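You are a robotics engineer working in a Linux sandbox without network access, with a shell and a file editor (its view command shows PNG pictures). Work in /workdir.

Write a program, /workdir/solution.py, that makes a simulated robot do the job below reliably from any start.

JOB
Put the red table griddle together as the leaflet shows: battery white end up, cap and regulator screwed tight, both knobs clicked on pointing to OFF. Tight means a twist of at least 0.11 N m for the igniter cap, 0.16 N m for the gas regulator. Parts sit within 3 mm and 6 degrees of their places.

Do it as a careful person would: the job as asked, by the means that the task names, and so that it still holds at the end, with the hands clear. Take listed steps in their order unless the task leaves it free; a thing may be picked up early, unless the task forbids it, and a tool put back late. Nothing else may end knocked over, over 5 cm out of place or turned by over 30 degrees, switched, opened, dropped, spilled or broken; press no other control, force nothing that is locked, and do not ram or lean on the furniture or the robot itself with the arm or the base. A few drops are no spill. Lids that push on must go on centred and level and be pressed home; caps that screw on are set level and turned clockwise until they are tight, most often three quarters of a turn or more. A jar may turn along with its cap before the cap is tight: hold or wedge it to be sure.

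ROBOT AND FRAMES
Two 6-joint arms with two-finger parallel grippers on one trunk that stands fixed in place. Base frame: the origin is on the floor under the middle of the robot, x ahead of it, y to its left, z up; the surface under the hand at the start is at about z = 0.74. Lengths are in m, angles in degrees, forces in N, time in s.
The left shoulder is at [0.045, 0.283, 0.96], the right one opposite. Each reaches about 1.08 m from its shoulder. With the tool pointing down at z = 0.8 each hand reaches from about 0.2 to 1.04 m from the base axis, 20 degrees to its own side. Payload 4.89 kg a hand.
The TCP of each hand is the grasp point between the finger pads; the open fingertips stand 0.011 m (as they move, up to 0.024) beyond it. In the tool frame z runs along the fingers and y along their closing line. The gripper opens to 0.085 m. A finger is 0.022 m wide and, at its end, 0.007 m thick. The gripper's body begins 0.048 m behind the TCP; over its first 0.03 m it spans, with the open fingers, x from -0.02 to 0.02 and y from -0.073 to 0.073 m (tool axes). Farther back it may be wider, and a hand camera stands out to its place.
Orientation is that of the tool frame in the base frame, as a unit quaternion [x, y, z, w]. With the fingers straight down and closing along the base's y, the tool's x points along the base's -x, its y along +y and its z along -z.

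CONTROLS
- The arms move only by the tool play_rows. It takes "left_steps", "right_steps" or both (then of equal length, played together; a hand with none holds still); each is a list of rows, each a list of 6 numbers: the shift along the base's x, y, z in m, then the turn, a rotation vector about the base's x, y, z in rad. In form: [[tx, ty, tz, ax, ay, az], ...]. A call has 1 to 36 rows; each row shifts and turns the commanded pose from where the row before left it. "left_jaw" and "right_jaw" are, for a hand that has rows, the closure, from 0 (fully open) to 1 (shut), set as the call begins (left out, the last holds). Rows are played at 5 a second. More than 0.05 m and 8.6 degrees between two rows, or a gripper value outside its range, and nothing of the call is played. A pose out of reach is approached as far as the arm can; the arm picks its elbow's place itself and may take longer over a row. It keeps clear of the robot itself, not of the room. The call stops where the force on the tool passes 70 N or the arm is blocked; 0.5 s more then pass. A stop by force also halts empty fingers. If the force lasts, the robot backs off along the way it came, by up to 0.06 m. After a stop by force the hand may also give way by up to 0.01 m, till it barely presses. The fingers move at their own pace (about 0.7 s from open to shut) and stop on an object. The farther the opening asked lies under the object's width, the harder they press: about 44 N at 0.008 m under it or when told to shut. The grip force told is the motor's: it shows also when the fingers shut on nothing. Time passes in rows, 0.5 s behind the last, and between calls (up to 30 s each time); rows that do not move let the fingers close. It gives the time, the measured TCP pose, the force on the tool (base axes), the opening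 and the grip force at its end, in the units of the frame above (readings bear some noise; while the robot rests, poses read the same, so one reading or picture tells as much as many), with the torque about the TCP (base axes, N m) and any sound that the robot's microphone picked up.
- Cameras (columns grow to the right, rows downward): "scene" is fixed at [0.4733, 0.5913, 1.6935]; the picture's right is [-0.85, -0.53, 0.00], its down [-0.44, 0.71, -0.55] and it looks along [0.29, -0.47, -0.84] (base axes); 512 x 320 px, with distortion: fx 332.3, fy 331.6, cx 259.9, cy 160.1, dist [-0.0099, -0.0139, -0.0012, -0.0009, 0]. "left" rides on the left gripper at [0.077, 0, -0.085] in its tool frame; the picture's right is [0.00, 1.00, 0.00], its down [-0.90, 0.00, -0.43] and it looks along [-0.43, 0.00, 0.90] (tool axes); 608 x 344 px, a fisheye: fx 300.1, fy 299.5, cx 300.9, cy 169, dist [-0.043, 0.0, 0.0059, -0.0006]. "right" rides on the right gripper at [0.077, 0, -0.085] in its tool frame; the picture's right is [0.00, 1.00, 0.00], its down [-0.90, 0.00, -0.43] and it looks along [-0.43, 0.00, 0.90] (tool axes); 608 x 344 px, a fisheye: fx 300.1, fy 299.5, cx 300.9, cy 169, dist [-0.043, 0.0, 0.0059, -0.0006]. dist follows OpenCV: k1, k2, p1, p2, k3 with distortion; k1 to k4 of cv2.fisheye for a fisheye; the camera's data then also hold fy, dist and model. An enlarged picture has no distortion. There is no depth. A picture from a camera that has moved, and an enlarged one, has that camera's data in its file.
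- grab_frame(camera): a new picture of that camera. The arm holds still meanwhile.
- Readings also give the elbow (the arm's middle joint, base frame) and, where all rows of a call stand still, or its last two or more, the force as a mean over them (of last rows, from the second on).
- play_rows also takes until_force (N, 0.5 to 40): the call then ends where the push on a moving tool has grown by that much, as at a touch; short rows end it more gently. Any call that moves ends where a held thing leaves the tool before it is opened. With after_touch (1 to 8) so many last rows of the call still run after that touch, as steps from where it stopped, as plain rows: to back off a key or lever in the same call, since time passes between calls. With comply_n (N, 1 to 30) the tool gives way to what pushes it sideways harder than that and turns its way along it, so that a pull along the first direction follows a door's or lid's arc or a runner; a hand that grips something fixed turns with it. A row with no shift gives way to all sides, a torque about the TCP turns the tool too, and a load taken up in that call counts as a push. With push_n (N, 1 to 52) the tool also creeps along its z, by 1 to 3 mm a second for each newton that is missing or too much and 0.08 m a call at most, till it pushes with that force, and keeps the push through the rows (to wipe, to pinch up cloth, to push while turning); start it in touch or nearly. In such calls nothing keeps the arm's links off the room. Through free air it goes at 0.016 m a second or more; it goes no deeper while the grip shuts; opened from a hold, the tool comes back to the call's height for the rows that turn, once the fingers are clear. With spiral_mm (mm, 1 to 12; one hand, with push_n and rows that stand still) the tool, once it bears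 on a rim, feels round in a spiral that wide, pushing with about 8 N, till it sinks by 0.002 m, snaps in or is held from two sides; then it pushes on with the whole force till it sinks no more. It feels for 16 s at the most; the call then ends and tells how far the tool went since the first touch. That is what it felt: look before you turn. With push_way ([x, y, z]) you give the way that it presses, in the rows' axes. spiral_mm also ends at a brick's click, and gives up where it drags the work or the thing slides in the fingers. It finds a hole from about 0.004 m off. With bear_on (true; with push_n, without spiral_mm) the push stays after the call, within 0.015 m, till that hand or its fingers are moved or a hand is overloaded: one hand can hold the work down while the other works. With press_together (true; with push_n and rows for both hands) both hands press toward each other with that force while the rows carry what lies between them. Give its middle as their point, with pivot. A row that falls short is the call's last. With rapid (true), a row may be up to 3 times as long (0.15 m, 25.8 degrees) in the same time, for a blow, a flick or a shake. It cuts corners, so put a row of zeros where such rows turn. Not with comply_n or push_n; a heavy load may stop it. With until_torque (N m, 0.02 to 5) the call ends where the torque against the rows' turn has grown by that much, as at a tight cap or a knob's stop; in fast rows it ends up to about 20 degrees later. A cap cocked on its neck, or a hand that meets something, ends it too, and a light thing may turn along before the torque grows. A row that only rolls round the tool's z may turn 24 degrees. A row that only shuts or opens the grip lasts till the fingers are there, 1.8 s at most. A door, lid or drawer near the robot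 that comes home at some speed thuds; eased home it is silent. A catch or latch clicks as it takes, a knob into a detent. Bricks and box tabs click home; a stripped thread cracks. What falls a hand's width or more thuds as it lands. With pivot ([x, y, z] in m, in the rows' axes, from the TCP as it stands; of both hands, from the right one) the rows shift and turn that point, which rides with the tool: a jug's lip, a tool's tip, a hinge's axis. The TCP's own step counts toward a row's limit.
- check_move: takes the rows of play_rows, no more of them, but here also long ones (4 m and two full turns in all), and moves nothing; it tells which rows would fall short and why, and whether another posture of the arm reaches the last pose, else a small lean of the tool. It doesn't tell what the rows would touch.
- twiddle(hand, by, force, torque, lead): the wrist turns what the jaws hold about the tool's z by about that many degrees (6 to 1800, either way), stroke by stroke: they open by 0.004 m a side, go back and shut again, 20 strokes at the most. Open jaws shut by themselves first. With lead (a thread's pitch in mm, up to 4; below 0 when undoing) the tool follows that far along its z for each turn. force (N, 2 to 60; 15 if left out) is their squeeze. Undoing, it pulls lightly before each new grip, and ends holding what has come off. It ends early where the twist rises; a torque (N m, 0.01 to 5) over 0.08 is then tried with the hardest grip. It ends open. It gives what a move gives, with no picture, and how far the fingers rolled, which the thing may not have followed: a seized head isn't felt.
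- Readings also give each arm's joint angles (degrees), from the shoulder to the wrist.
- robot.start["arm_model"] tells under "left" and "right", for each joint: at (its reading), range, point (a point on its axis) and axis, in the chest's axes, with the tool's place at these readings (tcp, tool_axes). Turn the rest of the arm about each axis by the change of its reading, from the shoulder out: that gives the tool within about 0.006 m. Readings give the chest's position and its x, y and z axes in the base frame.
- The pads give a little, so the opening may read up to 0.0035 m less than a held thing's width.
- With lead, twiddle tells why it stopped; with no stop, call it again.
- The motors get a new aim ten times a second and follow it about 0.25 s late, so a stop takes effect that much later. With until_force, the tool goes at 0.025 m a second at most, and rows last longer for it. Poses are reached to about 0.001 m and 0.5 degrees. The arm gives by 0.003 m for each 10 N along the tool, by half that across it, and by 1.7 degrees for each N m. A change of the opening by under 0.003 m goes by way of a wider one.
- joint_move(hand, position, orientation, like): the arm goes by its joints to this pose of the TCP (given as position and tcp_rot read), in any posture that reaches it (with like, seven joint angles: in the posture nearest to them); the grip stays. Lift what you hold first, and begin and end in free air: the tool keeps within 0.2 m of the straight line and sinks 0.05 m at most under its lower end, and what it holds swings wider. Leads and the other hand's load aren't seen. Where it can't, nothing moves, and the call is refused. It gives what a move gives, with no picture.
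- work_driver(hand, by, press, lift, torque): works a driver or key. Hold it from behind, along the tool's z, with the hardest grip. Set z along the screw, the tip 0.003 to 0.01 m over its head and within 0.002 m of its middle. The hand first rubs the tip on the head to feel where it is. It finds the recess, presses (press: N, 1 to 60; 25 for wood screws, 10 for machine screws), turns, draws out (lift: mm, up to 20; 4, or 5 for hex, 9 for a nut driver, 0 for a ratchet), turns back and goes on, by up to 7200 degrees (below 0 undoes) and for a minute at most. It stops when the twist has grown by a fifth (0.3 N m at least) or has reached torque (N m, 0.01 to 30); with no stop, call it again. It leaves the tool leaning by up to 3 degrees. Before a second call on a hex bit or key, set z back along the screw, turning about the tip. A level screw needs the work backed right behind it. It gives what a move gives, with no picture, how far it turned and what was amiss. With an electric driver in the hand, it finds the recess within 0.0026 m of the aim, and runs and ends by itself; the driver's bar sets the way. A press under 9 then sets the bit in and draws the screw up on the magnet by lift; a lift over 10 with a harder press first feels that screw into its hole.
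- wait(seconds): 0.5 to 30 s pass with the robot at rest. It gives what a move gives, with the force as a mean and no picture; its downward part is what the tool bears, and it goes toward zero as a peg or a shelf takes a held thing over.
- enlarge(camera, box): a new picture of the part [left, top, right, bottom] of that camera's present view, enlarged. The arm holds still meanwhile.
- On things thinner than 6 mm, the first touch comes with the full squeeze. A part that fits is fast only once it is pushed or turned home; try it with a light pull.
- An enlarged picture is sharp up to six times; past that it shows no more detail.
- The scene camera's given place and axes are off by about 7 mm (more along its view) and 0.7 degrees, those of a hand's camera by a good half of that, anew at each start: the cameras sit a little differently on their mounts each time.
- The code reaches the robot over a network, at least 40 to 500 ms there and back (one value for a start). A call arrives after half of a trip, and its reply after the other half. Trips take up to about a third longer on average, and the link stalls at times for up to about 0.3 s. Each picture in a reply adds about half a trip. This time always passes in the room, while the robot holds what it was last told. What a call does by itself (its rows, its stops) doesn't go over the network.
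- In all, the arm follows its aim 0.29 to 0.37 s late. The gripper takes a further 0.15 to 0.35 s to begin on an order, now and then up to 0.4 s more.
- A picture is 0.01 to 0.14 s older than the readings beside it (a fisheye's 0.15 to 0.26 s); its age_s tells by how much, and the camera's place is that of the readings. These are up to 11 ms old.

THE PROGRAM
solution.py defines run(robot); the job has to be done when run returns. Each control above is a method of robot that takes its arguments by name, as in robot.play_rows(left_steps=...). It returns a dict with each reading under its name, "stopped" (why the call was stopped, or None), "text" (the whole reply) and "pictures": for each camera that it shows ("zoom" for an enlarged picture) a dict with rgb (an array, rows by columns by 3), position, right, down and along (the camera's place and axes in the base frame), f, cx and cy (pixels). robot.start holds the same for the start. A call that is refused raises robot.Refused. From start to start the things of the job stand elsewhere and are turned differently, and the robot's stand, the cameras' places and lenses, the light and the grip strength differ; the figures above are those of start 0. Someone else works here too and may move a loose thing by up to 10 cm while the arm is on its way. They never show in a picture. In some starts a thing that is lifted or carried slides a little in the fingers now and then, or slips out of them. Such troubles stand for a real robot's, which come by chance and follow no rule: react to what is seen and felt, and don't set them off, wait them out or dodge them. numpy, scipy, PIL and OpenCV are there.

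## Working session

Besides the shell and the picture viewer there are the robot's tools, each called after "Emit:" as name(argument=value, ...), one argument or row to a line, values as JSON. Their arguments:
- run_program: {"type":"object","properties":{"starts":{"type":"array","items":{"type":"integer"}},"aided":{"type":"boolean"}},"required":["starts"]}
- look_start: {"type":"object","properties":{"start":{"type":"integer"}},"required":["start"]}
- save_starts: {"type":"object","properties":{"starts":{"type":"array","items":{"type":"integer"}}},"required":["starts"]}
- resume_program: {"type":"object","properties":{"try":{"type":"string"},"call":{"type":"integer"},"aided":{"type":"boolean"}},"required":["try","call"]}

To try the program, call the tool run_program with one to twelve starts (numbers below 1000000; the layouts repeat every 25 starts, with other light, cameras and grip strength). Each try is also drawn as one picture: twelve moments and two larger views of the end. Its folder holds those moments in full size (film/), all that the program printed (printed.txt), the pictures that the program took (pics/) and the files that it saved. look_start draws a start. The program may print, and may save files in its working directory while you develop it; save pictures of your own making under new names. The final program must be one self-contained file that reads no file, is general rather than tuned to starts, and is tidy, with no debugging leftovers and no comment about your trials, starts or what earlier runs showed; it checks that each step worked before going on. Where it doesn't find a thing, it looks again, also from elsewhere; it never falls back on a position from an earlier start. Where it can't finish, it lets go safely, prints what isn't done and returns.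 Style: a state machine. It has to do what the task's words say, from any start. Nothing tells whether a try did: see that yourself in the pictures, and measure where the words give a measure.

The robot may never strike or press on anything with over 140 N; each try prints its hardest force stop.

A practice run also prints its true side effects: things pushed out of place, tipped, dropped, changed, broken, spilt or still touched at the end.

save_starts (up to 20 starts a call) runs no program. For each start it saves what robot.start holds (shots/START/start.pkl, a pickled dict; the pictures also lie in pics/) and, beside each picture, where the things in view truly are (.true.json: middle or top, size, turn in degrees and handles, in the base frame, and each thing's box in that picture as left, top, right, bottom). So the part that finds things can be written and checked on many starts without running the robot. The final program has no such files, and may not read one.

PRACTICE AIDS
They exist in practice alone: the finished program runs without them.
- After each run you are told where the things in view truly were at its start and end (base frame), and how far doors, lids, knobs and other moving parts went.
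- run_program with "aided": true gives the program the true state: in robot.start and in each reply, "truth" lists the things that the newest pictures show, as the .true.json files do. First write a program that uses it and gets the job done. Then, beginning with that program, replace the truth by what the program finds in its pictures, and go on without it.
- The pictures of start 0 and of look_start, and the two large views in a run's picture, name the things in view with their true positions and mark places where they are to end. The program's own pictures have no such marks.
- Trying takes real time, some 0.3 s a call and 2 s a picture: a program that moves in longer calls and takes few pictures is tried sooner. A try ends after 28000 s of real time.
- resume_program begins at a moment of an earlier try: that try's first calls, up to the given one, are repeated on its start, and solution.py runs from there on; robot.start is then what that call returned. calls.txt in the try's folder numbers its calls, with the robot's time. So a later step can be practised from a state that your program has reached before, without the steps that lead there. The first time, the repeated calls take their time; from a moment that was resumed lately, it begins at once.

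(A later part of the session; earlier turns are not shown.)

```bash
cd /workdir/dev; cat src/a_geometry.py src/b_shapes.py
```

```text
import copy
import enum
import itertools
from dataclasses import dataclass
from functools import cached_property, lru_cache

import cv2
import numpy as np
from scipy.spatial.transform import Rotation

inv = np.linalg.inv
norm = np.linalg.norm


# ---------------------------------------------------------------- poses
# A pose is a 4 x 4 matrix. Lengths are in mm and angles in degrees throughout.

def motion(v):
    """The pose for a shift v[:3] and a rotation vector v[3:]."""
    pose = np.eye(4)
    pose[:3, :3] = cv2.Rodrigues(np.radians(np.array(v[3:], float)))[0]
    pose[:3, 3] = v[:3]
    return pose


def shift(x=0, y=0, z=0):
    return motion([x, y, z, 0, 0, 0])


def turn(x=0, y=0, z=0):
    return motion([0, 0, 0, x, y, z])


def rotvec(pose):
    return np.degrees(cv2.Rodrigues(np.ascontiguousarray(pose[:3, :3]))[0].ravel())


def moved(pose, points):
    return np.asarray(points, float) @ pose[:3, :3].T + pose[:3, 3]


def about(point, v):
    """The motion v taken about a point."""
    return shift(*point) @ motion(v) @ shift(*-np.asarray(point, float))


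def unit(v):
    return v / (norm(v, axis=-1, keepdims=True) + 1e-12)


def angle(a, b):
    return float(np.degrees(np.arccos(np.clip(unit(a) @ unit(b), -1, 1))))


def grid(*axes):
    return np.array(list(itertools.product(*axes)), float)


def steps(reach, step):
    return np.arange(-reach, reach + step / 2, step)


def depth_in(polygon, points):
    """How far the points lie inside a convex polygon, seen from above."""
    inward = unit(np.roll(polygon, -1, 0) - polygon)[:, ::-1] * [-1, 1]
    return (points[:, :2] @ inward.T - (polygon * inward).sum(1)).min(1)


# ---------------------------------------------------------------- solids

TABLE, GREY, RED, ORANGE, BRASS, WOOD, BLUE, DARK, SHINY = range(9)


class Solid:
    """A convex solid between two polygons, maybe with a bore that is open at the top."""

    def __init__(self, low, high, colour, smooth=False, creases=(True, True), bore=None):
        self.low, self.high, self.colour = low, high, colour
        self.smooth, self.creases, self.bore = smooth, creases, bore
        around = np.roll(low, -1, 0) - low
        self.sides = unit(np.cross(around, high - low))
        self.up = unit(np.cross(around[0], around[1]))
        self.normals = np.vstack([self.sides, -self.up, self.up])
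        self.levels = (self.normals * np.vstack([low, low[0], high[0]])).sum(1)
        corners = np.vstack([low, high])
        self.centre = corners.mean(0)
        self.radius = norm(corners - self.centre, axis=1).max()

    def placed(self, pose):
        return Solid(moved(pose, self.low), moved(pose, self.high), self.colour, self.smooth, self.creases,
                     self.bore and self.bore.placed(pose))

    def edges(self, inside=False):
        """Each edge as its ends, the normals of its two faces, and whether it is a crease."""
        sides = -self.sides if inside else self.sides
        for i, side in enumerate(sides):
            yield self.low[i - 1], self.low[i], sides[i - 1], self.up if inside else -self.up, self.creases[0]
            yield self.high[i - 1], self.high[i], sides[i - 1], self.up, self.creases[1]
            yield self.low[i], self.high[i], sides[i - 1], side, not self.smooth
        if self.bore:
            yield from self.bore.edges(True)

    def span(self, eye, rays, margin, faces=None):
        rate = rays @ self.normals[:faces].T + 1e-12
        reach = (self.levels[:faces] - margin - self.normals[:faces] @ eye) / rate
        return np.where(rate < 0, reach, 0).max(1), np.where(rate > 0, reach, np.inf).min(1)

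    def hit(self, eye, rays, margin):
        """How far each ray goes till it meets the solid, shrunk by margin."""
        enter, leave = self.span(eye, rays, margin)
        if self.bore:
            first, last = self.bore.span(eye, rays, -margin, -1)
            enter = np.where((first <= enter) & (enter <= last), last, enter)
        return np.where(enter < leave, enter, np.inf)

    def distance(self, points):
        gap = (points @ self.normals.T - self.levels).max(1)
        if self.bore:
            gap = np.maximum(gap, -(points @ self.bore.normals[:-1].T - self.bore.levels[:-1]).max(1))
        return gap


def box(x, y, z, colour=GREY, **more):
    (x0, x1), (y0, y1) = sorted(x), sorted(y)
    return Solid(*(np.array([[x0, y0, h], [x1, y0, h], [x1, y1, h], [x0, y1, h]], float) for h in z), colour, **more)


def tub(core, radius, z, colour=GREY, **more):
    """A tapering box with round corners; core holds the half sizes between the corners' centres."""
    a = np.radians([quarter + part for quarter in range(0, 360, 90) for part in (0, 30, 60, 90)])
    centres = np.repeat([[1, 1], [-1, 1], [-1, -1], [1, -1]], 4, 0) * core
    rings = [np.c_[centres + r * np.c_[np.cos(a), np.sin(a)], np.full(16, h)] for r, h in zip(radius, z)]
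    return Solid(*rings, colour, smooth=True, **more)


def rod(at, radius, z, colour=GREY, facets=32, frame=np.eye(4), **more):
    """A cylinder, or with two radii a cone, along the z of frame."""
    a = np.linspace(0, 2 * np.pi, facets, endpoint=False)
    rings = [moved(frame, np.c_[at[0] + r * np.cos(a), at[1] + r * np.sin(a), np.full(facets, h)])
             for r, h in zip(np.broadcast_to(radius, 2), z)]
    return Solid(*rings, colour, smooth=facets > 8, **more)


class Shape:
    """Solids that move as one, with points along their edges."""

    def __init__(self, solids, spacing=2.0, edges=()):
        self.solids, self.colours, rows = solids, [solid.colour for solid in solids], []
        for a, b, left, right, crease in itertools.chain(edges, *(solid.edges() for solid in solids)):
            count = int(np.ceil(norm(b - a) / spacing))
            along = (np.arange(count)[:, None] + 0.5) / count
            rows.append(np.c_[a + along * (b - a), np.tile(np.r_[unit(b - a), left, right, crease], (count, 1))])
        self.points, self.tangents, self.left, self.right, crease = np.split(np.vstack(rows), [3, 6, 9, 12], 1)
        self.crease = crease[:, 0] > 0
        self.centre = (self.points.min(0) + self.points.max(0)) / 2
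        self.radius = norm(self.points - self.centre, axis=1).max()
        self.hull = self.points[np.unique(np.round(self.points / 3), axis=0, return_index=True)[1]]

    def cast(self, pose, eye, rays, margin=0.0):
        """The length and the colour of each ray's first hit."""
        eye, rays = moved(inv(pose), eye), rays @ pose[:3, :3]
        depth, colour = np.full(len(rays), np.inf), np.full(len(rays), TABLE)
        for solid in self.solids:
            to = solid.centre - eye
            near = np.flatnonzero(to @ to - (rays @ to) ** 2 < (solid.radius + 3) ** 2)
            if len(near):
                hit = solid.hit(eye, rays[near], margin)
                closer = hit < depth[near]
                depth[near[closer]], colour[near[closer]] = hit[closer], solid.colour
        return depth, colour

    def outline(self, pose, eye):
        """The edge points that can be seen from the eye, as indices."""
        to = moved(inv(pose), eye) - self.points
        left, right = (to * self.left).sum(1) > 0, (to * self.right).sum(1) > 0
        index = np.flatnonzero((left != right) | (left & self.crease))
        rays = moved(pose, self.points[index]) - eye
        return index[self.cast(pose, eye, unit(rays), 0.2)[0] > norm(rays, axis=1)]

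    def distance(self, pose, points, within=30.0):
        """The least gap between the points and the shape, as far as it is under within."""
        points = moved(inv(pose), points)
        points = points[norm(points - self.centre, axis=1) < self.radius + within]
        for solid in self.solids:
            near = points[norm(points - solid.centre, axis=1) < solid.radius + max(within, 0)]
            if len(near):
                within = min(within, solid.distance(near).min())
        return within


def clearance(a, pose_a, b, pose_b, within=30.0):
    if norm(moved(pose_a, a.centre) - moved(pose_b, b.centre)) > a.radius + b.radius + within:
        return within
    within = b.distance(pose_b, moved(pose_a, a.hull), within)
    return a.distance(pose_a, moved(pose_b, b.hull), within)


# ---------------------------------------------------------------- the things
# Each frame lies at the middle of the thing's foot. The body's x points to its back, its y to its left.

def body_shape():
    solids = [
        box((-90, 90), (-139.9, 139.9), (12, 69.6), RED, bore=box((-87, 87), (-137, 137), (15, 69.6))),
        box((-87, 87), (-137, 137), (14, 16.3)),
        box((-169.4, -90), (-139.9, 139.9), (12, 46), RED),
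        box((90, 100.8), (-67, 123), (30, 55.3), RED, bore=box((93.4, 97.8), (-63, 119), (33, 55.3))),
        box((90, 145.7), (-132.4, -71.8), (12, 37.6), bore=box((93, 141.7), (-128.4, -75.8), (15, 37.6))),
        rod((-133, 110), 9.9, (46, 58), DARK, bore=rod((-133, 110), 7.4, (46, 58))),
        rod((-133, -110), 11.4, (46, 49.8), BRASS, facets=6),
        rod((-133, -110), 4.85, (49.8, 61), BRASS, facets=16)]
    for side in (1, -1):
        solids += [
            box((-65, 65), (139.9 * side, 150.8 * side), (30, 55.3), RED,
                bore=box((-61, 61), (143.4 * side, 147.8 * side), (33, 55.3))),
            rod((-133, 43 * side), 19.3, (46, 48)),
            rod((-133, 43 * side), 2.7, (48, 59.3), BRASS, facets=12)]
        for end, pin in ((-1, (4, 2.6)), (1, (2.2, 1.3))):
            post = (72 * end, 122 * side)
            solids += [
                rod(post, 9.1, (16, 82), bore=rod(post, 4.8, (66, 82))),
                box((60.8 * end, 83 * end), (46 * side, 74 * side), (16, 33.7)),
                rod((72 * end, 60 * side), pin, (33.7, 42.8), facets=12)]
    return Shape(solids, 3)


def guard_shape(length):
    return Shape([box((-1.5, 1.5), (-length / 2, length / 2), (0, 52), SHINY)])


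def plate_shape():
    solids = [
        box((-90, 90), (-138, 138), (12, 17), DARK, creases=(True, False)),
        box((-90, -87), (-138, 138), (12, 23), DARK),
        box((87, 90), (-87, 138), (12, 38), DARK),
        box((87, 90), (-138, -117), (12, 38), DARK),
        box((89, 112), (-117, -87), (14, 17))]
    for side in (1, -1):
        solids.append(box((-90, 90), (135 * side, 138 * side), (12, 38), DARK))
        solids += [rod((72 * end, 122 * side), 4, (0, 12), DARK, facets=12) for end in (1, -1)]
    return Shape(solids, 3)


ALONG_X = shift(z=9) @ turn(y=90)
BURNER_SHAPE = Shape([
    rod((0, 0), 9, (-36, 62), frame=ALONG_X),
    rod((0, 0), 9, (-62, -36), BRASS, frame=ALONG_X),
    box((-83, -61), (-12, 12), (0, 3), bore=rod((-72, 0), 5, (0, 3))),
    box((61, 83), (-12, 12), (0, 3), bore=rod((72, 0), 3.5, (0, 3)))])
BATTERY_SHAPE = Shape([rod((0, 0), 7, (0, 35.5), BLUE), rod((0, 0), 7, (35.5, 48.5)), rod((0, 0), 2.6, (48.5, 50))])
HOLDER_SHAPE = Shape([box((-22, 22), (-22, 22), (0, 20), WOOD, bore=rod((0, 0), 8.4, (6, 20)))])
CAP_SHAPE = Shape([
    rod((0, 0), 14, (0, 19.1), ORANGE, creases=(True, False)),
    rod((0, 0), (13.7, 13.2), (18.7, 20), ORANGE, creases=(False, False))])
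REGULATOR_SHAPE = Shape([
    rod((0, 0), 11.5, (0, 17), BRASS),
    rod((0, 0), 18, (17, 35.3), creases=(True, False)),
    rod((0, 0), (17.6, 6), (35, 39.4), creases=(False, False)),
    rod((0, 0), 6, (39, 50), creases=(False, True))])
KNOB_SHAPE = Shape([
    rod((0, 0), 17.8, (0, 14), DARK, creases=(True, False)),
    rod((0, 0), (17.5, 15), (13.7, 20), DARK, creases=(False, True)),
    box((1, 15.5), (-2, 2), (19.5, 20.5), ORANGE)])
CUP_SHAPE = Shape([tub((16, 19), (5.3, 7), (0.8, 39.7), SHINY, bore=tub((16, 19), (3, 4.7), (2.6, 39.7)))])
BLOCK_SHAPE = Shape([box((-55, 55), (-100, 100), (0, 20), WOOD)], 3)


# ---------------------------------------------------------------- the hand

CAMERA = shift(77, 0, -85) @ turn(y=-25.5) @ turn(z=90)


def fingertip(opening):
    """How far the fingertips stand beyond the TCP."""
    return 24 - 57.15 + np.sqrt(57.15 ** 2 - (opening / 2 - 5.6) ** 2) + opening / 200


def pads_shape(opening):
    """The sharp edges of the two pads, as the hand's camera sees them."""
    end, facing, edges = fingertip(opening) - 3.87, np.array([1.0, 0, -1]), []
    top, low = end - 34, end - 3.5
    for side in (1, -1):
        face, inner, outer = (side * (opening / 2 + y) for y in (0.02, 1.53, 6.65))
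        for a, b in (((11, inner, top), (11, inner, low)), ((11, outer, top), (11, outer, low)),
                     ((11, inner, top), (11, outer, top)), ((11, face, end), (11, outer, end)),
                     ((-10.8, face, top), (-10.8, face, low)), ((10, face, top), (-10, face, top)),
                     ((-10.8, face, top), (-10.8, face + 3.5 * side, top))):
            edges.append((np.array(a), np.array(b), facing, facing, True))
    return Shape([], 0.5, edges)


@lru_cache(maxsize=32)
def hand_shape(opening, whole=True):
    """The hand with its camera, or only the fingers."""
    tip, half, solids = fingertip(opening), opening / 2, []
    for side in (1, -1):
        elbow = 61 + half / 6
        rings = [box((-19.5, 19.5), (side * inner, side * outer), (z, z)).low for inner, outer, z in (
            (7, elbow, tip - 92), (half + 2, half + 32, tip - 49), (half + 2, half + 14, tip - 38))]
        solids += [
            box((-11, 11), (side * half, side * (half + 7)), (tip - 38, tip)),
            box((-8, 8), (side * (half + 7), side * (half + 13)), (tip - 38, tip - 8)),
            Solid(rings[0], rings[1], DARK), Solid(rings[1], rings[2], DARK)]
    if whole:
        solids += [rod((0, 0), 42, (-200, -64), facets=8), box((30, 100), (-22, 22), (-125, -78))]
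    return Shape(solids, 4)
```

```bash
cd /workdir/dev; cat src/c_vision.py src/d_hand.py
```

```text
# ---------------------------------------------------------------- pictures

TABLE_TOP = 740.2
RESTING = 3, 3, 0.4, 0.1, 0.1, 3
# Red over green and blue over green, as logarithms against the table's, for each colour but DARK.
HUES = np.float32([[0, 0], [0.12, 0.17], [0.9, 0.07], [0.62, -0.6], [0.36, -0.8], [0.3, -0.15], [-0.35, 0.58]])
# How well the colour seen (column) speaks for the colour due (row).
ALIKE = np.array([
    [1.0, 0.7, 0.7, 0.7, 0.7, 0.7, 0.7, 0.7],
    [0.0, 1.0, 0.0, 0.0, 0.0, 0.2, 0.0, 0.5],
    [0.0, 0.0, 1.0, 0.0, 0.0, 0.0, 0.0, 0.0],
    [0.0, 0.0, 0.4, 1.0, 0.3, 0.7, 0.0, 0.0],
    [0.0, 0.0, 0.0, 0.6, 1.0, 0.5, 0.0, 0.0],
    [0.0, 0.0, 0.0, 0.0, 0.0, 1.0, 0.0, 0.0],
    [0.0, 0.0, 0.0, 0.0, 0.0, 0.0, 1.0, 0.0],
    [0.0, 0.3, 0.0, 0.0, 0.0, 0.0, 0.0, 1.0],
    [0.3, 1.0, 0.3, 0.0, 0.0, 0.6, 0.0, 0.9]])


class View:
    """A picture from a hand's camera. mount is that camera's pose on the tool, tint the table's hue in it."""

    def __init__(self, picture, mount, tint=None):
        given = np.eye(4)
        u, _, vt = np.linalg.svd(np.c_[picture['right'], picture['down'], picture['along']])
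        given[:3, :3], given[:3, 3] = u @ vt, np.array(picture['position']) * 1000
        self.tool = given @ inv(CAMERA)
        self.camera = self.tool @ mount
        self.eye = self.camera[:3, 3]
        self.focal = np.array([picture['f'], picture.get('fy', picture['f'])])
        self.middle = np.array([picture['cx'], picture['cy']])
        self.fisheye = picture['dist'] if picture.get('model') == 'fisheye' else None
        self.hiders = []
        self.rgb = cv2.GaussianBlur(picture['rgb'].astype(np.float32), (0, 0), 0.6)
        self.size = np.array(self.rgb.shape[1::-1])
        self.contrast = np.sqrt(self.rgb + 4) @ np.float32([[6, 22, 11], [6, -22, 11], [6, 0, -22]])
        smooth = cv2.GaussianBlur(self.contrast, (0, 0), 1.7)
        slopes = [cv2.Sobel(smooth, -1, *axis) / 4 for axis in ((1, 0), (0, 1))]
        self.slopes = np.dstack([(slopes[i] * slopes[j]).sum(2) for i, j in ((0, 0), (0, 1), (1, 1))])
        self.tint, self.labels = self.colours(tint)

    def colours(self, tint):
        """The table's hue, found here if not given, and each pixel's colour."""
        logs = np.log(self.rgb + 8)
        hue, light = logs[..., ::2] - logs[..., 1:2], logs.mean(2)
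        if tint is None:
            green = -hue.sum(2)
            low, high = np.percentile(green, [86, 94])
            tint = np.median(hue[(green >= low) & (green <= high)], 0)
        labels = (((hue - tint)[..., None, :] - HUES) ** 2).sum(3).argmin(2)
        table = np.r_[light[labels == TABLE], light[labels == RED] + 0.5, light.mean()]
        labels[(labels == GREY) & (light < np.median(table) - 0.55)] = DARK
        return tint, labels

    def among(self, hiders):
        """The same view with more known shapes in it, each as (shape, pose, margin)."""
        view = copy.copy(self)
        view.hiders = self.hiders + hiders
        vars(view).pop('free', None)
        return view

    def bend(self, theta):
        return np.polyval(np.r_[self.fisheye[::-1], 1], theta ** 2)

    def project(self, points):
        local = moved(inv(self.camera), points)
        if self.fisheye is None:
            return self.middle + self.focal * local[..., :2] / np.maximum(local[..., 2:], 1)
        theta = np.arctan2(norm(local[..., :2], axis=-1, keepdims=True), local[..., 2:])
        return self.middle + self.focal * unit(local[..., :2]) * theta * self.bend(theta)

    def rays(self, pixels):
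        flat = (pixels - self.middle) / self.focal
        theta = radius = norm(flat, axis=1, keepdims=True)
        if self.fisheye is None:
            theta = np.arctan(radius)
        else:
            for _ in range(5):
                theta = radius / self.bend(theta)
        return np.c_[unit(flat) * np.sin(theta), np.cos(theta)] @ self.camera[:3, :3].T

    def free_along(self, rays):
        """How far the sight is free of known shapes along each ray."""
        free = np.where(rays @ self.camera[:3, 2] > 0.55, np.inf, 0)
        for shape, pose, margin in self.hiders:
            free = np.minimum(free, shape.cast(pose, self.eye, rays, -margin)[0] + 2 * margin)
        return free

    @cached_property
    def free(self):
        """free_along as a picture, with a blind border."""
        columns, rows = (np.arange(2, size, 4) for size in self.size)
        free = self.free_along(self.rays(grid(columns, rows))).reshape(len(columns), len(rows)).T
        free = cv2.resize(free, tuple(self.size), interpolation=cv2.INTER_NEAREST)
        return np.pad(free[1:-1, 1:-1], 1)

    def sees(self, points):
        pixels, rays = self.project(points), points - self.eye
        return ((pixels > 4) & (pixels < self.size - 5)).all(1) & (self.free_along(unit(rays)) > norm(rays, axis=1))

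    def index(self, pixels):
        return tuple(np.clip(pixels[..., k] + 0.5, 0, self.size[k] - 1).astype(int) for k in (1, 0))

    @staticmethod
    def sample(image, pixels):
        lots = np.array_split(np.clip(pixels, -10, 2000).astype(np.float32), len(pixels) // 30000 + 1)
        return np.concatenate([cv2.remap(image, lot, None, cv2.INTER_LINEAR, borderMode=cv2.BORDER_REPLICATE)
                               for lot in lots])

    def likeness(self, shape, pose, offsets=np.zeros((1, 3))):
        """How well the colours on the shape and round it agree, from 0 to 1, for each shift of the pose."""
        middle = moved(pose, shape.centre)
        band = 4 + shape.radius / 12
        corners = self.project(moved(pose, shape.hull))
        pad = band * self.focal[0] / norm(middle - self.eye)
        low, high = np.maximum(corners.min(0) - pad, -60), np.minimum(corners.max(0) + pad, self.size + 60)
        if (high - low).min() < 8:
            return np.zeros(len(offsets))
        pitch = np.sqrt((high - low).prod() / 900)
        rays = self.rays(grid(*(np.arange(a, b, pitch) for a, b in zip(low, high))))
        depth, colour = shape.cast(pose, self.eye, rays)
        depth = np.where(np.isfinite(depth), depth, shape.cast(pose, self.eye, rays, -band)[0] + band)
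        rays, depth, colour = (a[np.isfinite(depth)] for a in (rays, depth, colour))
        alike = ALIKE.copy()
        alike[TABLE, alike[shape.colours].max(0) == 1] = 0.1
        points = self.eye + rays * depth[:, None]
        pixels = self.project(points)
        rates = np.array([self.project(points + axis) - pixels for axis in np.eye(3)])
        at = self.index(pixels + np.tensordot(offsets, rates, 1))
        seen = self.free[at] > depth - 3
        agreed, weight = alike[colour, self.labels[at]] * seen, np.bincount(colour)[colour] ** -0.6
        on, around = (weight * part / (weight @ part + 1e-9) for part in (colour != TABLE, colour == TABLE))
        return (agreed @ on / np.maximum(seen @ on, 0.7 if shape.radius < 60 else 0.3)
                * np.sqrt((agreed @ around + 0.05) / (seen @ around + 0.07)))

    def table_points(self):
        """Places on the table's plane where it is seen."""
        rows, columns = np.nonzero(cv2.erode(np.uint8(self.labels == TABLE), np.ones((9, 9)))[::4, ::4])
        rays = self.rays(4.0 * np.c_[columns, rows])
        rays = rays[(rays[:, 2] < -0.45) & (self.free_along(rays) == np.inf)]
        return self.eye + rays * (TABLE_TOP - self.eye[2]) / rays[:, 2:]

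    def edge_points(self, shape, pose):
        """The shape's edge points in view: their places, their pixels and the edges' normals there."""
        index = shape.outline(pose, self.eye)
        points, tangents = moved(pose, shape.points[index]), shape.tangents[index] @ pose[:3, :3].T
        pixels = self.project(points)
        keep = np.flatnonzero(self.sees(points) & (np.abs((unit(points - self.eye) * tangents).sum(1)) < 0.96))
        keep = keep[np.unique(np.round(pixels[keep] / 3) @ [1, 1000], return_index=True)[1]]
        along = unit(self.project(points[keep] + 0.1 * tangents[keep]) - pixels[keep])
        return points[keep], pixels[keep], along[:, ::-1] * [1, -1]

    def edge_profiles(self, pixels, normals, reach):
        """The strength of an edge at each half pixel along the normals, up to reach either way."""
        line = pixels[:, None] + steps(reach + 3, 0.5)[:, None] * normals[:, None]
        beside = 1.3 * (normals[:, ::-1] * [1, -1])[:, None]
        profile = sum(self.sample(self.contrast, line + k * beside) for k in (-1, 0, 1)) / 3
        slope = cv2.filter2D(profile, -1, np.float32([[-0.06, -0.22, -0.38, 0, 0.38, 0.22, 0.06]]))
        return norm(slope, axis=2)[:, 6:-6]

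    def nearest_edges(self, pixels, normals, reach):
        """The offset and the strength of the edge that best fits each point."""
        strength, offsets = self.edge_profiles(pixels, normals, reach + 0.5), steps(reach, 0.5)
        before, here, after = strength[:, :-2], strength[:, 1:-1], strength[:, 2:]
        merit = ((here >= before) & (here > after)) * np.sqrt(here) * np.exp(-(offsets / reach) ** 2)
        best = np.arange(len(pixels)), merit.argmax(1)
        curve = np.minimum(before[best] - 2 * here[best] + after[best], -1e-6)
        between = np.clip(0.25 * (before[best] - after[best]) / curve, -0.5, 0.5)
        return offsets[best[1]] + between, here[best] * (merit[best] > 0)


def fit(shape, pose, view, spread, prior=None, frame=None, reaches=(8, 5, 3, 2, 2)):
    """Draws a pose onto the edges in the view; gives it with the share of edge points that then lie on an edge.

    spread tells how far the pose may be off the prior, as a motion in frame (by default at the shape's middle).
    """
    prior = pose if prior is None else prior
    frame = shift(*moved(prior, shape.centre)) if frame is None else frame
    spread, support = np.array(spread, float), 0.0
    nudges = [frame @ motion(0.01 * axis) @ inv(frame) for axis in np.eye(6)]
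    for reach in reaches:
        points, pixels, normals = view.edge_points(shape, pose)
        if len(points) < 8:
            return pose, 0.0
        misses, strength = view.nearest_edges(pixels, normals, reach)
        rates = ((view.project(np.array([moved(n, points) for n in nudges])) - pixels) * normals).sum(2).T / 0.01
        weights = np.clip(strength / 8 - 0.2, 0, 1)
        off = inv(frame) @ pose @ inv(prior) @ frame
        step = np.zeros(6)
        for scale in reach * np.array([1, 0.6, 0.4, 0.3, 0.3]):
            trust = weights / (1 + ((misses - rates @ step) / scale) ** 2) ** 2 / (4 * reach)
            step = np.linalg.solve(rates.T @ (rates * trust[:, None]) + np.diag(spread ** -2),
                                   rates.T @ (trust * misses) - np.r_[off[:3, 3], rotvec(off)] / spread ** 2)
        pose = frame @ motion(step) @ inv(frame) @ pose
        support = float(np.mean((np.abs(misses - rates @ step) < 1.5) & (weights > 0.1)))
    return pose, support


def best_edges(shape, poses, view, offsets):
    """Of the poses, each with all the shifts, takes the one that lays most edges on edges."""
    best = 0, poses[0]
    for pose in poses:
        points, _, normals = view.edge_points(shape, pose)
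        if len(points) >= 8:
            points, normals = points[::len(points) // 200 + 1], normals[::len(points) // 200 + 1]
            found = view.sample(view.slopes, view.project(points + offsets[:, None]))
            across = (found * np.c_[normals[:, 0] ** 2, 2 * normals.prod(1), normals[:, 1] ** 2]).sum(2)
            merit = (across / (found[..., 0] + found[..., 2] + 60)).sum(1) / (len(points) + 10)
            if merit.max() > best[0]:
                best = merit.max(), shift(*offsets[merit.argmax()]) @ pose
    return best[1]


def spun(shape, pose, degrees):
    """The pose turned about the upright through the shape's middle."""
    return about(moved(pose, shape.centre), [0, 0, 0, 0, 0, degrees]) @ pose


def best_colours(shape, pose, view, reach, pitch, yaws, table=None):
    """Tries the pose with level shifts up to reach and with the yaws; gives (likeness, pose) pairs, best first."""
    offsets, middle = grid(steps(reach, pitch), steps(reach, pitch), [0]), moved(pose, shape.centre)
    if table is not None and reach > 6 * pitch:
        points = middle + offsets
        at = view.index(view.project(points))
        likely = (ALIKE[shape.colours].max(0) > 0.8)[view.labels[at]] | (shape.radius > 100)
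        likely &= (view.free[at] > norm(points - view.eye, axis=1) - 9) | (shape.radius > 100)
        offsets = offsets[likely & (depth_in(table, points) > 10)]
    tiles, found = np.round(offsets / (13 * pitch)) @ [1, 1000, 0], []
    for tile in np.unique(tiles):
        lot = offsets[tiles == tile]
        for yaw in yaws if len(lot) > 2 else ():
            tried = shift(*lot.mean(0)) @ spun(shape, pose, yaw)
            likeness = view.likeness(shape, tried, lot - lot.mean(0))
            found.append((likeness.max(), shift(*lot[likeness.argmax()] - lot.mean(0)) @ tried))
    return sorted(found, key=lambda pair: -pair[0])


def search(shape, pose, view, reach, yaws, table=None):
    """Looks for a resting shape round a pose; gives the best find's merit, from 0 to 1, and its pose."""
    pitch, finds, tried = max(3.0, shape.radius / 14), [(0.0, pose)], []
    fine = np.array([0, -0.4, 0.4, -0.2, 0.2]) * np.diff(yaws).min() if len(yaws) > 1 else [0]
    rough = best_colours(shape, pose, view, reach, pitch, yaws, table)
    for likeness, found in rough:
        if likeness < max(0.4, rough[0][0] - 0.12) or len(tried) == 4:
            break
        if all(norm(found[:3, 3] - other[:3, 3]) > 3 * pitch or norm(rotvec(found @ inv(other))) > 50
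               for other in tried):
            tried.append(found)
            found = best_colours(shape, found, view, pitch, pitch / 4, fine)[0][1]
            found = best_edges(shape, [spun(shape, found, yaw) for yaw in fine], view,
                               grid(steps(pitch, pitch / 4), steps(pitch, pitch / 4), [0]))
            found, support = fit(shape, found, view, RESTING)
            finds.append((np.sqrt(view.likeness(shape, found)[0] * support), found))
    return max(finds, key=lambda find: find[0])


def camera_mount(picture, opening):
    """The camera's pose on the tool, from the pads' light side faces; None if they are not made out."""
    view, pads = View(picture, CAMERA), pads_shape(opening)
    tip, marks = fingertip(opening), []
    for side in (1, -1):
        marks += [(11, side * (opening / 2 + y), tip - z, sign) for z in range(12, 36, 4)
                  for y, sign in ((0.6, -1), (2.5, 1), (5.7, 1), (7.6, -1))]
        marks += [(11, side * (opening / 2 + y), tip - z, sign) for y in (2.5, 3.5, 4.5, 5.5)
                  for z, sign in ((39.2, -1), (36.5, 1))]
    marks = np.array(marks)
    offsets = grid(steps(15, 0.75), steps(15, 0.75), steps(18, 1.5)) @ view.camera[:3, :3].T
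    light = view.sample(cv2.GaussianBlur(view.contrast.sum(2), (0, 0), 1.5),
                        view.project(moved(view.tool, marks[:, :3]) + offsets[:, None]))
    pose = shift(*offsets[(light @ marks[:, 3]).argmax()]) @ view.tool
    pose, support = fit(pads, pose, view, [10, 10, 10, 1, 1, 1], view.tool, reaches=(4, 4, 3, 2, 2))
    return inv(pose) @ view.camera if support > 0.7 else None


# ---------------------------------------------------------------- the arms

DOWN = turn(y=180)
WIDE_BOX, NEAR_BOX = [131, 2, 471, 342], [186, 110, 416, 340]
STILL = [0.0] * 6


class Trouble(Exception):
    """A step did not work."""


def heading(tool):
    """The turn of the closing line about the upright."""
    return float(np.degrees(np.arctan2(-tool[0, 1], tool[1, 1])))


def raised(pose, height):
    return shift(z=height) @ pose


def between(start, end, share):
    """A pose on the way; the heading never passes the wrist's end stop."""
    first, last = (turn(z=-heading(pose)) @ pose for pose in (start, end))
    pose = (turn(z=heading(start) + share * (heading(end) - heading(start)))
            @ turn(*share * rotvec(last @ inv(first))) @ first)
    pose[:3, 3] = start[:3, 3] + share * (end[:3, 3] - start[:3, 3])
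    return pose


def rows_between(start, end, step):
    swing = abs(heading(end) - heading(start)) + angle(start[:3, 2], end[:3, 2])
    count = int(max(norm(end[:3, 3] - start[:3, 3]) / step, swing / min(7.5, 0.3 * step))) + 1
    poses = [between(start, end, share) for share in np.linspace(0, 1, count + 1)]
    return [np.r_[(b - a)[:3, 3] / 1000, np.radians(rotvec(b @ inv(a)))].tolist() for a, b in zip(poses, poses[1:])]


class Hand:
    """One arm with its gripper and camera. Its pose is the reading, corrected by the last picture's place."""

    def __init__(self, robot, side):
        self.robot, self.side = robot, side
        self.sign = 1 if side == 'left' else -1
        axes = np.array(robot.start['chest axes']).T
        self.shoulder = 1000 * (axes @ robot.start['arm_model'][side]['point'][0] + robot.start['chest position'])
        self.mount, self.tint, self.bias, self.holding = CAMERA, None, np.eye(4), False
        self.read(robot.start)
        self.home = shift(620, 400 * self.sign, TABLE_TOP + 300) @ DOWN

    def read(self, reply):
        self.reading = np.eye(4)
        self.reading[:3, :3] = Rotation.from_quat(reply[self.side + '_tcp_rot']).as_matrix()
        self.reading[:3, 3] = 1000 * np.array(reply[self.side + '_position'])
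        self.opening = 1000 * reply[self.side + '_gripper_width']
        self.force = np.array(reply[self.side + '_wrist_force'])
        self.stopped, self.text = reply['stopped'] or '', reply['text']

    @property
    def pose(self):
        return self.bias @ self.reading

    def slack(self, tool):
        """How far the arm is from stretching out or from the wrist's end stop at this pose; below 0 is out of reach."""
        wrist = tool[:3, 3] - 242 * tool[:3, 2] - self.shoulder
        if norm(wrist[:2]) < 330:
            return -1.0
        pan = np.arctan2(wrist[1], wrist[0]) + self.sign * np.arcsin(133.7 / norm(wrist[:2]))
        ahead, across = np.array([np.cos(pan), np.sin(pan), 0]), np.array([-np.sin(pan), np.cos(pan), 0])
        wrist = wrist - 100 * unit(np.cross(tool[:3, 2], across))
        roll = max(abs(heading(tool) - np.degrees(pan)), abs(heading(tool)))
        return min(808 - np.hypot(wrist @ ahead, wrist[2]), 2 * (160 - roll))

    def play(self, rows, opening=None, **options):
        if opening is not None:
            options[self.side + '_jaw'] = float(np.clip(1 - opening / 85, 0, 1))
        for part in np.array_split(rows, (len(rows) + 35) // 36):
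            self.read(self.robot.play_rows(**{self.side + '_steps': part.tolist()}, **options))
            if self.stopped:
                break

    def move(self, *poses, step=45.0, **options):
        """Goes through the poses, halting at each; tells whether it got to the end."""
        rows = []
        for start, end in zip((self.pose,) + poses, poses):
            rows += [STILL] * bool(rows) + rows_between(start, end, step)
        self.play(rows, **options)
        return not self.stopped

    def go(self, *poses, **options):
        if not self.move(*poses, **options) and norm((self.pose - poses[-1])[:3, 3]) > 3:
            raise Trouble(f'the {self.side} hand was stopped: {self.stopped}')

    def settle(self, pose, within):
        """Makes up for the arm's scatter."""
        for _ in range(4):
            if norm((self.pose - pose)[:2, 3]) < within and abs(self.pose[2, 3] - pose[2, 3]) < 1.5:
                break
            self.go(pose)

    def set_jaws(self, opening):
        self.play([STILL], opening)

    def picture(self, box):
        return self.robot.enlarge(camera=self.side, box=box)['pictures']['zoom']

    def look(self, box=None):
        picture = self.picture(box) if box else self.robot.grab_frame(camera=self.side)['pictures'][self.side]
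        view = View(picture, self.mount, self.tint)
        self.tint, self.bias = view.tint, view.tool @ inv(self.reading)
        return view.among([(hand_shape(self.opening, False), view.tool, 0.7)])
```

```bash
cd /workdir/dev; cat src/e_things.py
```

```text
# ---------------------------------------------------------------- the parts and their places

ROUND = tuple(range(-180, 180, 15))


@dataclass(frozen=True, eq=False)
class Kind:
    name: str
    shape: Shape
    yaws: tuple = (0,)          # the turns to try in a search
    grips: tuple = ()           # the middles of the holds
    depth: float = 8.0          # how far the fingertips go past such a middle
    width: float = 3.0
    grip_yaws: tuple = (0,)     # of the closing line, from the thing's y
    rolls: tuple = (0,)         # how far the closing line may slope
    same: tuple = (0,)          # the turns that leave the thing as it is
    lean: float = 45.0          # how far the hand may lean about the closing line
    entry: float = 0.0          # how far over its seat the part may first touch
    rest: float = 0.0           # how far over its seat it is let go
    click: float = 0.0          # the push that clicks it on, in N
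    lead: float = 0.0           # the pitch of its thread
    twist: float = 0.0          # the twist that it is tightened with, in N m

    def grasps(self, lean):
        """The tool's poses in the thing's frame, each with a cost, the plain ones first."""
        tilts = [tilt for tilt in (0, -8, 8, -15, 15, -23, 23, -32, 32, -45, 45) if abs(tilt) <= min(lean, self.lean)]
        grasps = [(abs(tilt) / 8 + abs(roll) / 4 + rank / 3,
                   shift(*grip) @ turn(z=yaw) @ DOWN @ turn(x=roll) @ turn(y=tilt)
                   @ shift(z=self.depth - 0.12 * abs(tilt) - 0.28 * abs(roll) - fingertip(self.width)))
                  for (rank, grip), yaw, roll, tilt
                  in itertools.product(enumerate(self.grips), self.grip_yaws, self.rolls, tilts)]
        return sorted(grasps, key=lambda grasp: grasp[0])


BODY = Kind('body', body_shape(), steps(24, 8), [(-88.5, 0, 62)], grip_yaws=(90, -90), lean=0)
BLOCK = Kind('guard block', BLOCK_SHAPE, steps(40, 8))
HOLDER = Kind('battery holder', HOLDER_SHAPE, steps(37.5, 15))
BURNER = Kind('burner tube', BURNER_SHAPE, steps(176, 8), [(0, 0, 9), (-25, 0, 9)], 6.8, 18, (0, 180),
              rolls=(0, -5, 5, -10, 10), entry=9.5)
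BATTERY = Kind('battery', BATTERY_SHAPE, grips=[(0, 0, 41)], depth=9, width=14, same=ROUND, entry=42, rest=13)
CAP = Kind('igniter cap', CAP_SHAPE, grips=[(0, 0, 12)], width=28, same=ROUND, entry=18, rest=4.5, lead=2, twist=0.22)
REGULATOR = Kind('gas regulator', REGULATOR_SHAPE, grips=[(0, 0, 28)], width=36, same=ROUND,
                 entry=12, rest=7, lead=1.5, twist=0.3)
KNOB = Kind('knob', KNOB_SHAPE, steps(170, 20), [(0, 0, 10)], 6.5, 36, ROUND, entry=12, click=25)
LONG_GUARD, SHORT_GUARD = (
    Kind(name, guard_shape(length), steps(86, 8), [(0, 0, 46)], 6.5, grip_yaws=(90,), same=(0, 180), lean=15, entry=23)
    for name, length in (('long guard', 180), ('short guard', 120)))
CUP = Kind('drip cup', CUP_SHAPE, steps(82.5, 15), [(0, -24.6, 34), (6, -24.6, 34)], same=(0, 180), entry=23)
PLATE = Kind('cooking plate', plate_shape(), steps(40, 8), [(88.5, 0, 29)], grip_yaws=(90, -90), lean=15, entry=12)


class Thing:
    """A thing on the table, or one that rides on a base: a holder, the body or a hand."""

    def __init__(self, kind, seat=None, base=None, local=None):
        self.kind, self.shape, self.seat = kind, kind.shape, seat
        self.base, self.local = base, local
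        self.home, self.done, self.failures = None, False, 0

    @property
    def pose(self):
        if self.base is None:
            return self.local
        return None if self.base.pose is None else self.base.pose @ self.local

    def put(self, pose, base=None):
        self.base, self.local = base, pose if base is None else inv(base.pose) @ pose

    def points(self):
        return moved(self.pose, self.shape.hull)


def leaflet(holder, block):
    """The parts in the leaflet's order, each with its seat on the body."""
    return [
        Thing(BURNER, shift(0, 60, 33.7)),
        Thing(BURNER, shift(0, -60, 33.7)),
        Thing(BATTERY, shift(-133, 110, 16), holder, shift(z=6)),
        Thing(CAP, shift(-133, 110, 48)),
        Thing(REGULATOR, shift(-133, -110, 50)),
        Thing(KNOB, shift(-133, 43, 48)),
        Thing(KNOB, shift(-133, -43, 48)),
        Thing(LONG_GUARD, shift(95.6, 28, 33), block, shift(40, 0, 6)),
        Thing(SHORT_GUARD, shift(0, -145.6, 33) @ turn(z=90), block, shift(0, 0, 6)),
        Thing(SHORT_GUARD, shift(0, 145.6, 33) @ turn(z=90), block, shift(-40, 0, 6)),
        Thing(CUP, shift(117.5, -102.1, 15)),
        Thing(PLATE, shift(z=70))]


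class World:
    """Where the things are, as far as the pictures have shown."""

    def __init__(self):
        self.body, self.block, self.holder = Thing(BODY), Thing(BLOCK), Thing(HOLDER)
        self.parts = leaflet(self.holder, self.block)
        self.things = [self.body, self.block, self.holder] + self.parts
        self.table = np.zeros((0, 2), np.float32)

    def riders(self, base):
        return [thing for thing in self.parts if thing.base is base]

    def known(self, *but):
        return [thing for thing in self.things if thing.pose is not None and thing not in but]

    def loose(self):
        """What lies on the table by itself, the things that are easiest to tell first."""
        order = [BODY, PLATE, BLOCK, HOLDER, CAP, BURNER, KNOB, REGULATOR, CUP]
        return sorted((thing for thing in self.things if thing.base is None),
                      key=lambda thing: (order + [thing.kind]).index(thing.kind))

    def sight(self, view, *but):
        return view.among([(thing.shape, thing.pose, 1.0) for thing in self.known(*but)])

    def add_table(self, view):
        self.table = cv2.convexHull(np.vstack([self.table, np.float32(view.table_points()[:, :2])]))[:, 0]

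    def search(self, thing, view, pose, reach, yaws):
        """Looks for a thing together with what rides on it."""
        riders = self.riders(thing)
        shape = thing.shape if not riders else Shape(
            thing.shape.solids + [solid.placed(rider.local) for rider in riders for solid in rider.shape.solids], 3)
        return search(shape, pose, self.sight(view, thing, *riders), reach, yaws, self.table)

    def confirm(self, thing, view):
        """Looks for a thing right where it is thought to be."""
        step = min(15, 250 / thing.shape.radius)
        yaws = [0] if thing.kind.same is ROUND else steps(3 * step, step)
        if thing.kind is CUP:
            yaws = np.r_[yaws, yaws + 90]
        return self.search(thing, view, thing.pose, 4 * max(3.0, thing.shape.radius / 14), yaws)

    def hunt(self, thing, view):
        """Looks for a thing all over the view."""
        middle = view.eye + view.camera[:3, 2] * (TABLE_TOP - view.eye[2]) / view.camera[2, 2]
        return self.search(thing, view, shift(*middle), view.eye[2] - TABLE_TOP, thing.kind.yaws)

    def place(self, thing, pose):
        """Takes a find. Where something else has moved a thing, its home goes with it."""
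        if thing.home is None:
            thing.home = pose
        elif thing.pose is not None and norm((pose - thing.pose)[:3, 3]) > 15:
            thing.home = pose @ inv(thing.pose) @ thing.home
        thing.put(pose)

    def gap(self, shape, pose, *but):
        """The least gap from a shape to the things."""
        return min(clearance(shape, pose, thing.shape, thing.pose) for thing in self.known(*but))

    def top_along(self, start, end, radius, *but):
        """The height of the highest thing within radius of a level path."""
        points = np.vstack([thing.points() for thing in self.known(*but)])
        way, to = (end - start)[:2], points[:, :2] - start[:2]
        off = norm(to - np.clip(to @ way / (way @ way + 1e-9), 0, 1)[:, None] * way, axis=1)
        return points[off < radius, 2].max(initial=TABLE_TOP)

    def free_spots(self, part):
        """Upright poses on the table that have room all round, the nearest to both arms first."""
        spots = grid(np.arange(660, 860, 20), np.arange(-340, 560, 20), [TABLE_TOP])
        spots = spots[depth_in(self.table, spots) > part.shape.radius + 25]
        poses = (shift(*spot) @ turn(z=heading(self.body.pose))
                 for spot in spots[np.argsort(norm(spots[:, :2] - [660, 0], axis=1))])
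        return list(itertools.islice((pose for pose in poses if self.gap(part.shape, pose, part) >= 30), 4))


# ---------------------------------------------------------------- choosing a hold

CARRY_HEIGHT = TABLE_TOP + 100


@dataclass
class Plan:
    hand: Hand
    grasp: np.ndarray   # the tool in the part's frame
    start: np.ndarray   # the part where it lies
    goal: np.ndarray    # the part where it is to go
    spare: float        # how much wider than the part the jaws are as they come down


def reaches(hand, part_pose, grasp, lift=True):
    tool = part_pose @ grasp
    top = raised(tool, CARRY_HEIGHT - part_pose[2, 3] if lift else 50)
    return tool[2, 2] < -0.65 and abs(tool[2, 1]) < 0.25 and min(hand.slack(tool), hand.slack(top)) > 0


def best_end(world, part, hand, grasp, poses, spares, lift):
    """Of the poses that are all the same to a part, the best for this hold, as (cost, pose, spare)."""
    best = np.inf, None, 0
    options = [(abs(heading(pose @ grasp) + 15 * hand.sign) / 60, pose)
               for pose in poses if reaches(hand, pose, grasp, lift)]
    for awkward, pose in sorted(options, key=lambda option: option[0]):
        for spare in spares:
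            cost = awkward + (spares[0] - spare) / 8
            if cost < best[0]:
                shape, tool = hand_shape(part.kind.width + spare), pose @ grasp
                gap = world.gap(shape, tool, part)
                if gap > 0.8 and moved(tool, shape.hull)[:, 2].min() > TABLE_TOP + 0.8:
                    cost += max(0, 5 - gap) / 2
                    best = min(best, (cost, pose, spare), key=lambda option: option[0])
    return best


def plan_move(world, hands, part, goals, lean=45, lift=True):
    """The best way to take a part to one of the goals, or None."""
    kind, best = part.kind, (np.inf, None)
    starts, goals = ([pose @ turn(z=yaw) for pose in poses for yaw in kind.same] for poses in ([part.pose], goals))
    for (cost, grasp), hand in itertools.product(kind.grasps(lean), hands):
        cost += 2 * (hand.sign * (part.pose[1, 3] - 40) < 0)
        if cost < best[0] and any(reaches(hand, goal, grasp, lift) for goal in goals):
            first, start, spare = best_end(world, part, hand, grasp, starts, (20, 14, 9, 6), lift)
            if cost + first < best[0]:
                last, goal, _ = best_end(world, part, hand, grasp, goals, (9,), lift)
                if cost + first + last < best[0]:
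                    best = cost + first + last, Plan(hand, grasp, start, goal, spare)
    return best[1]
```

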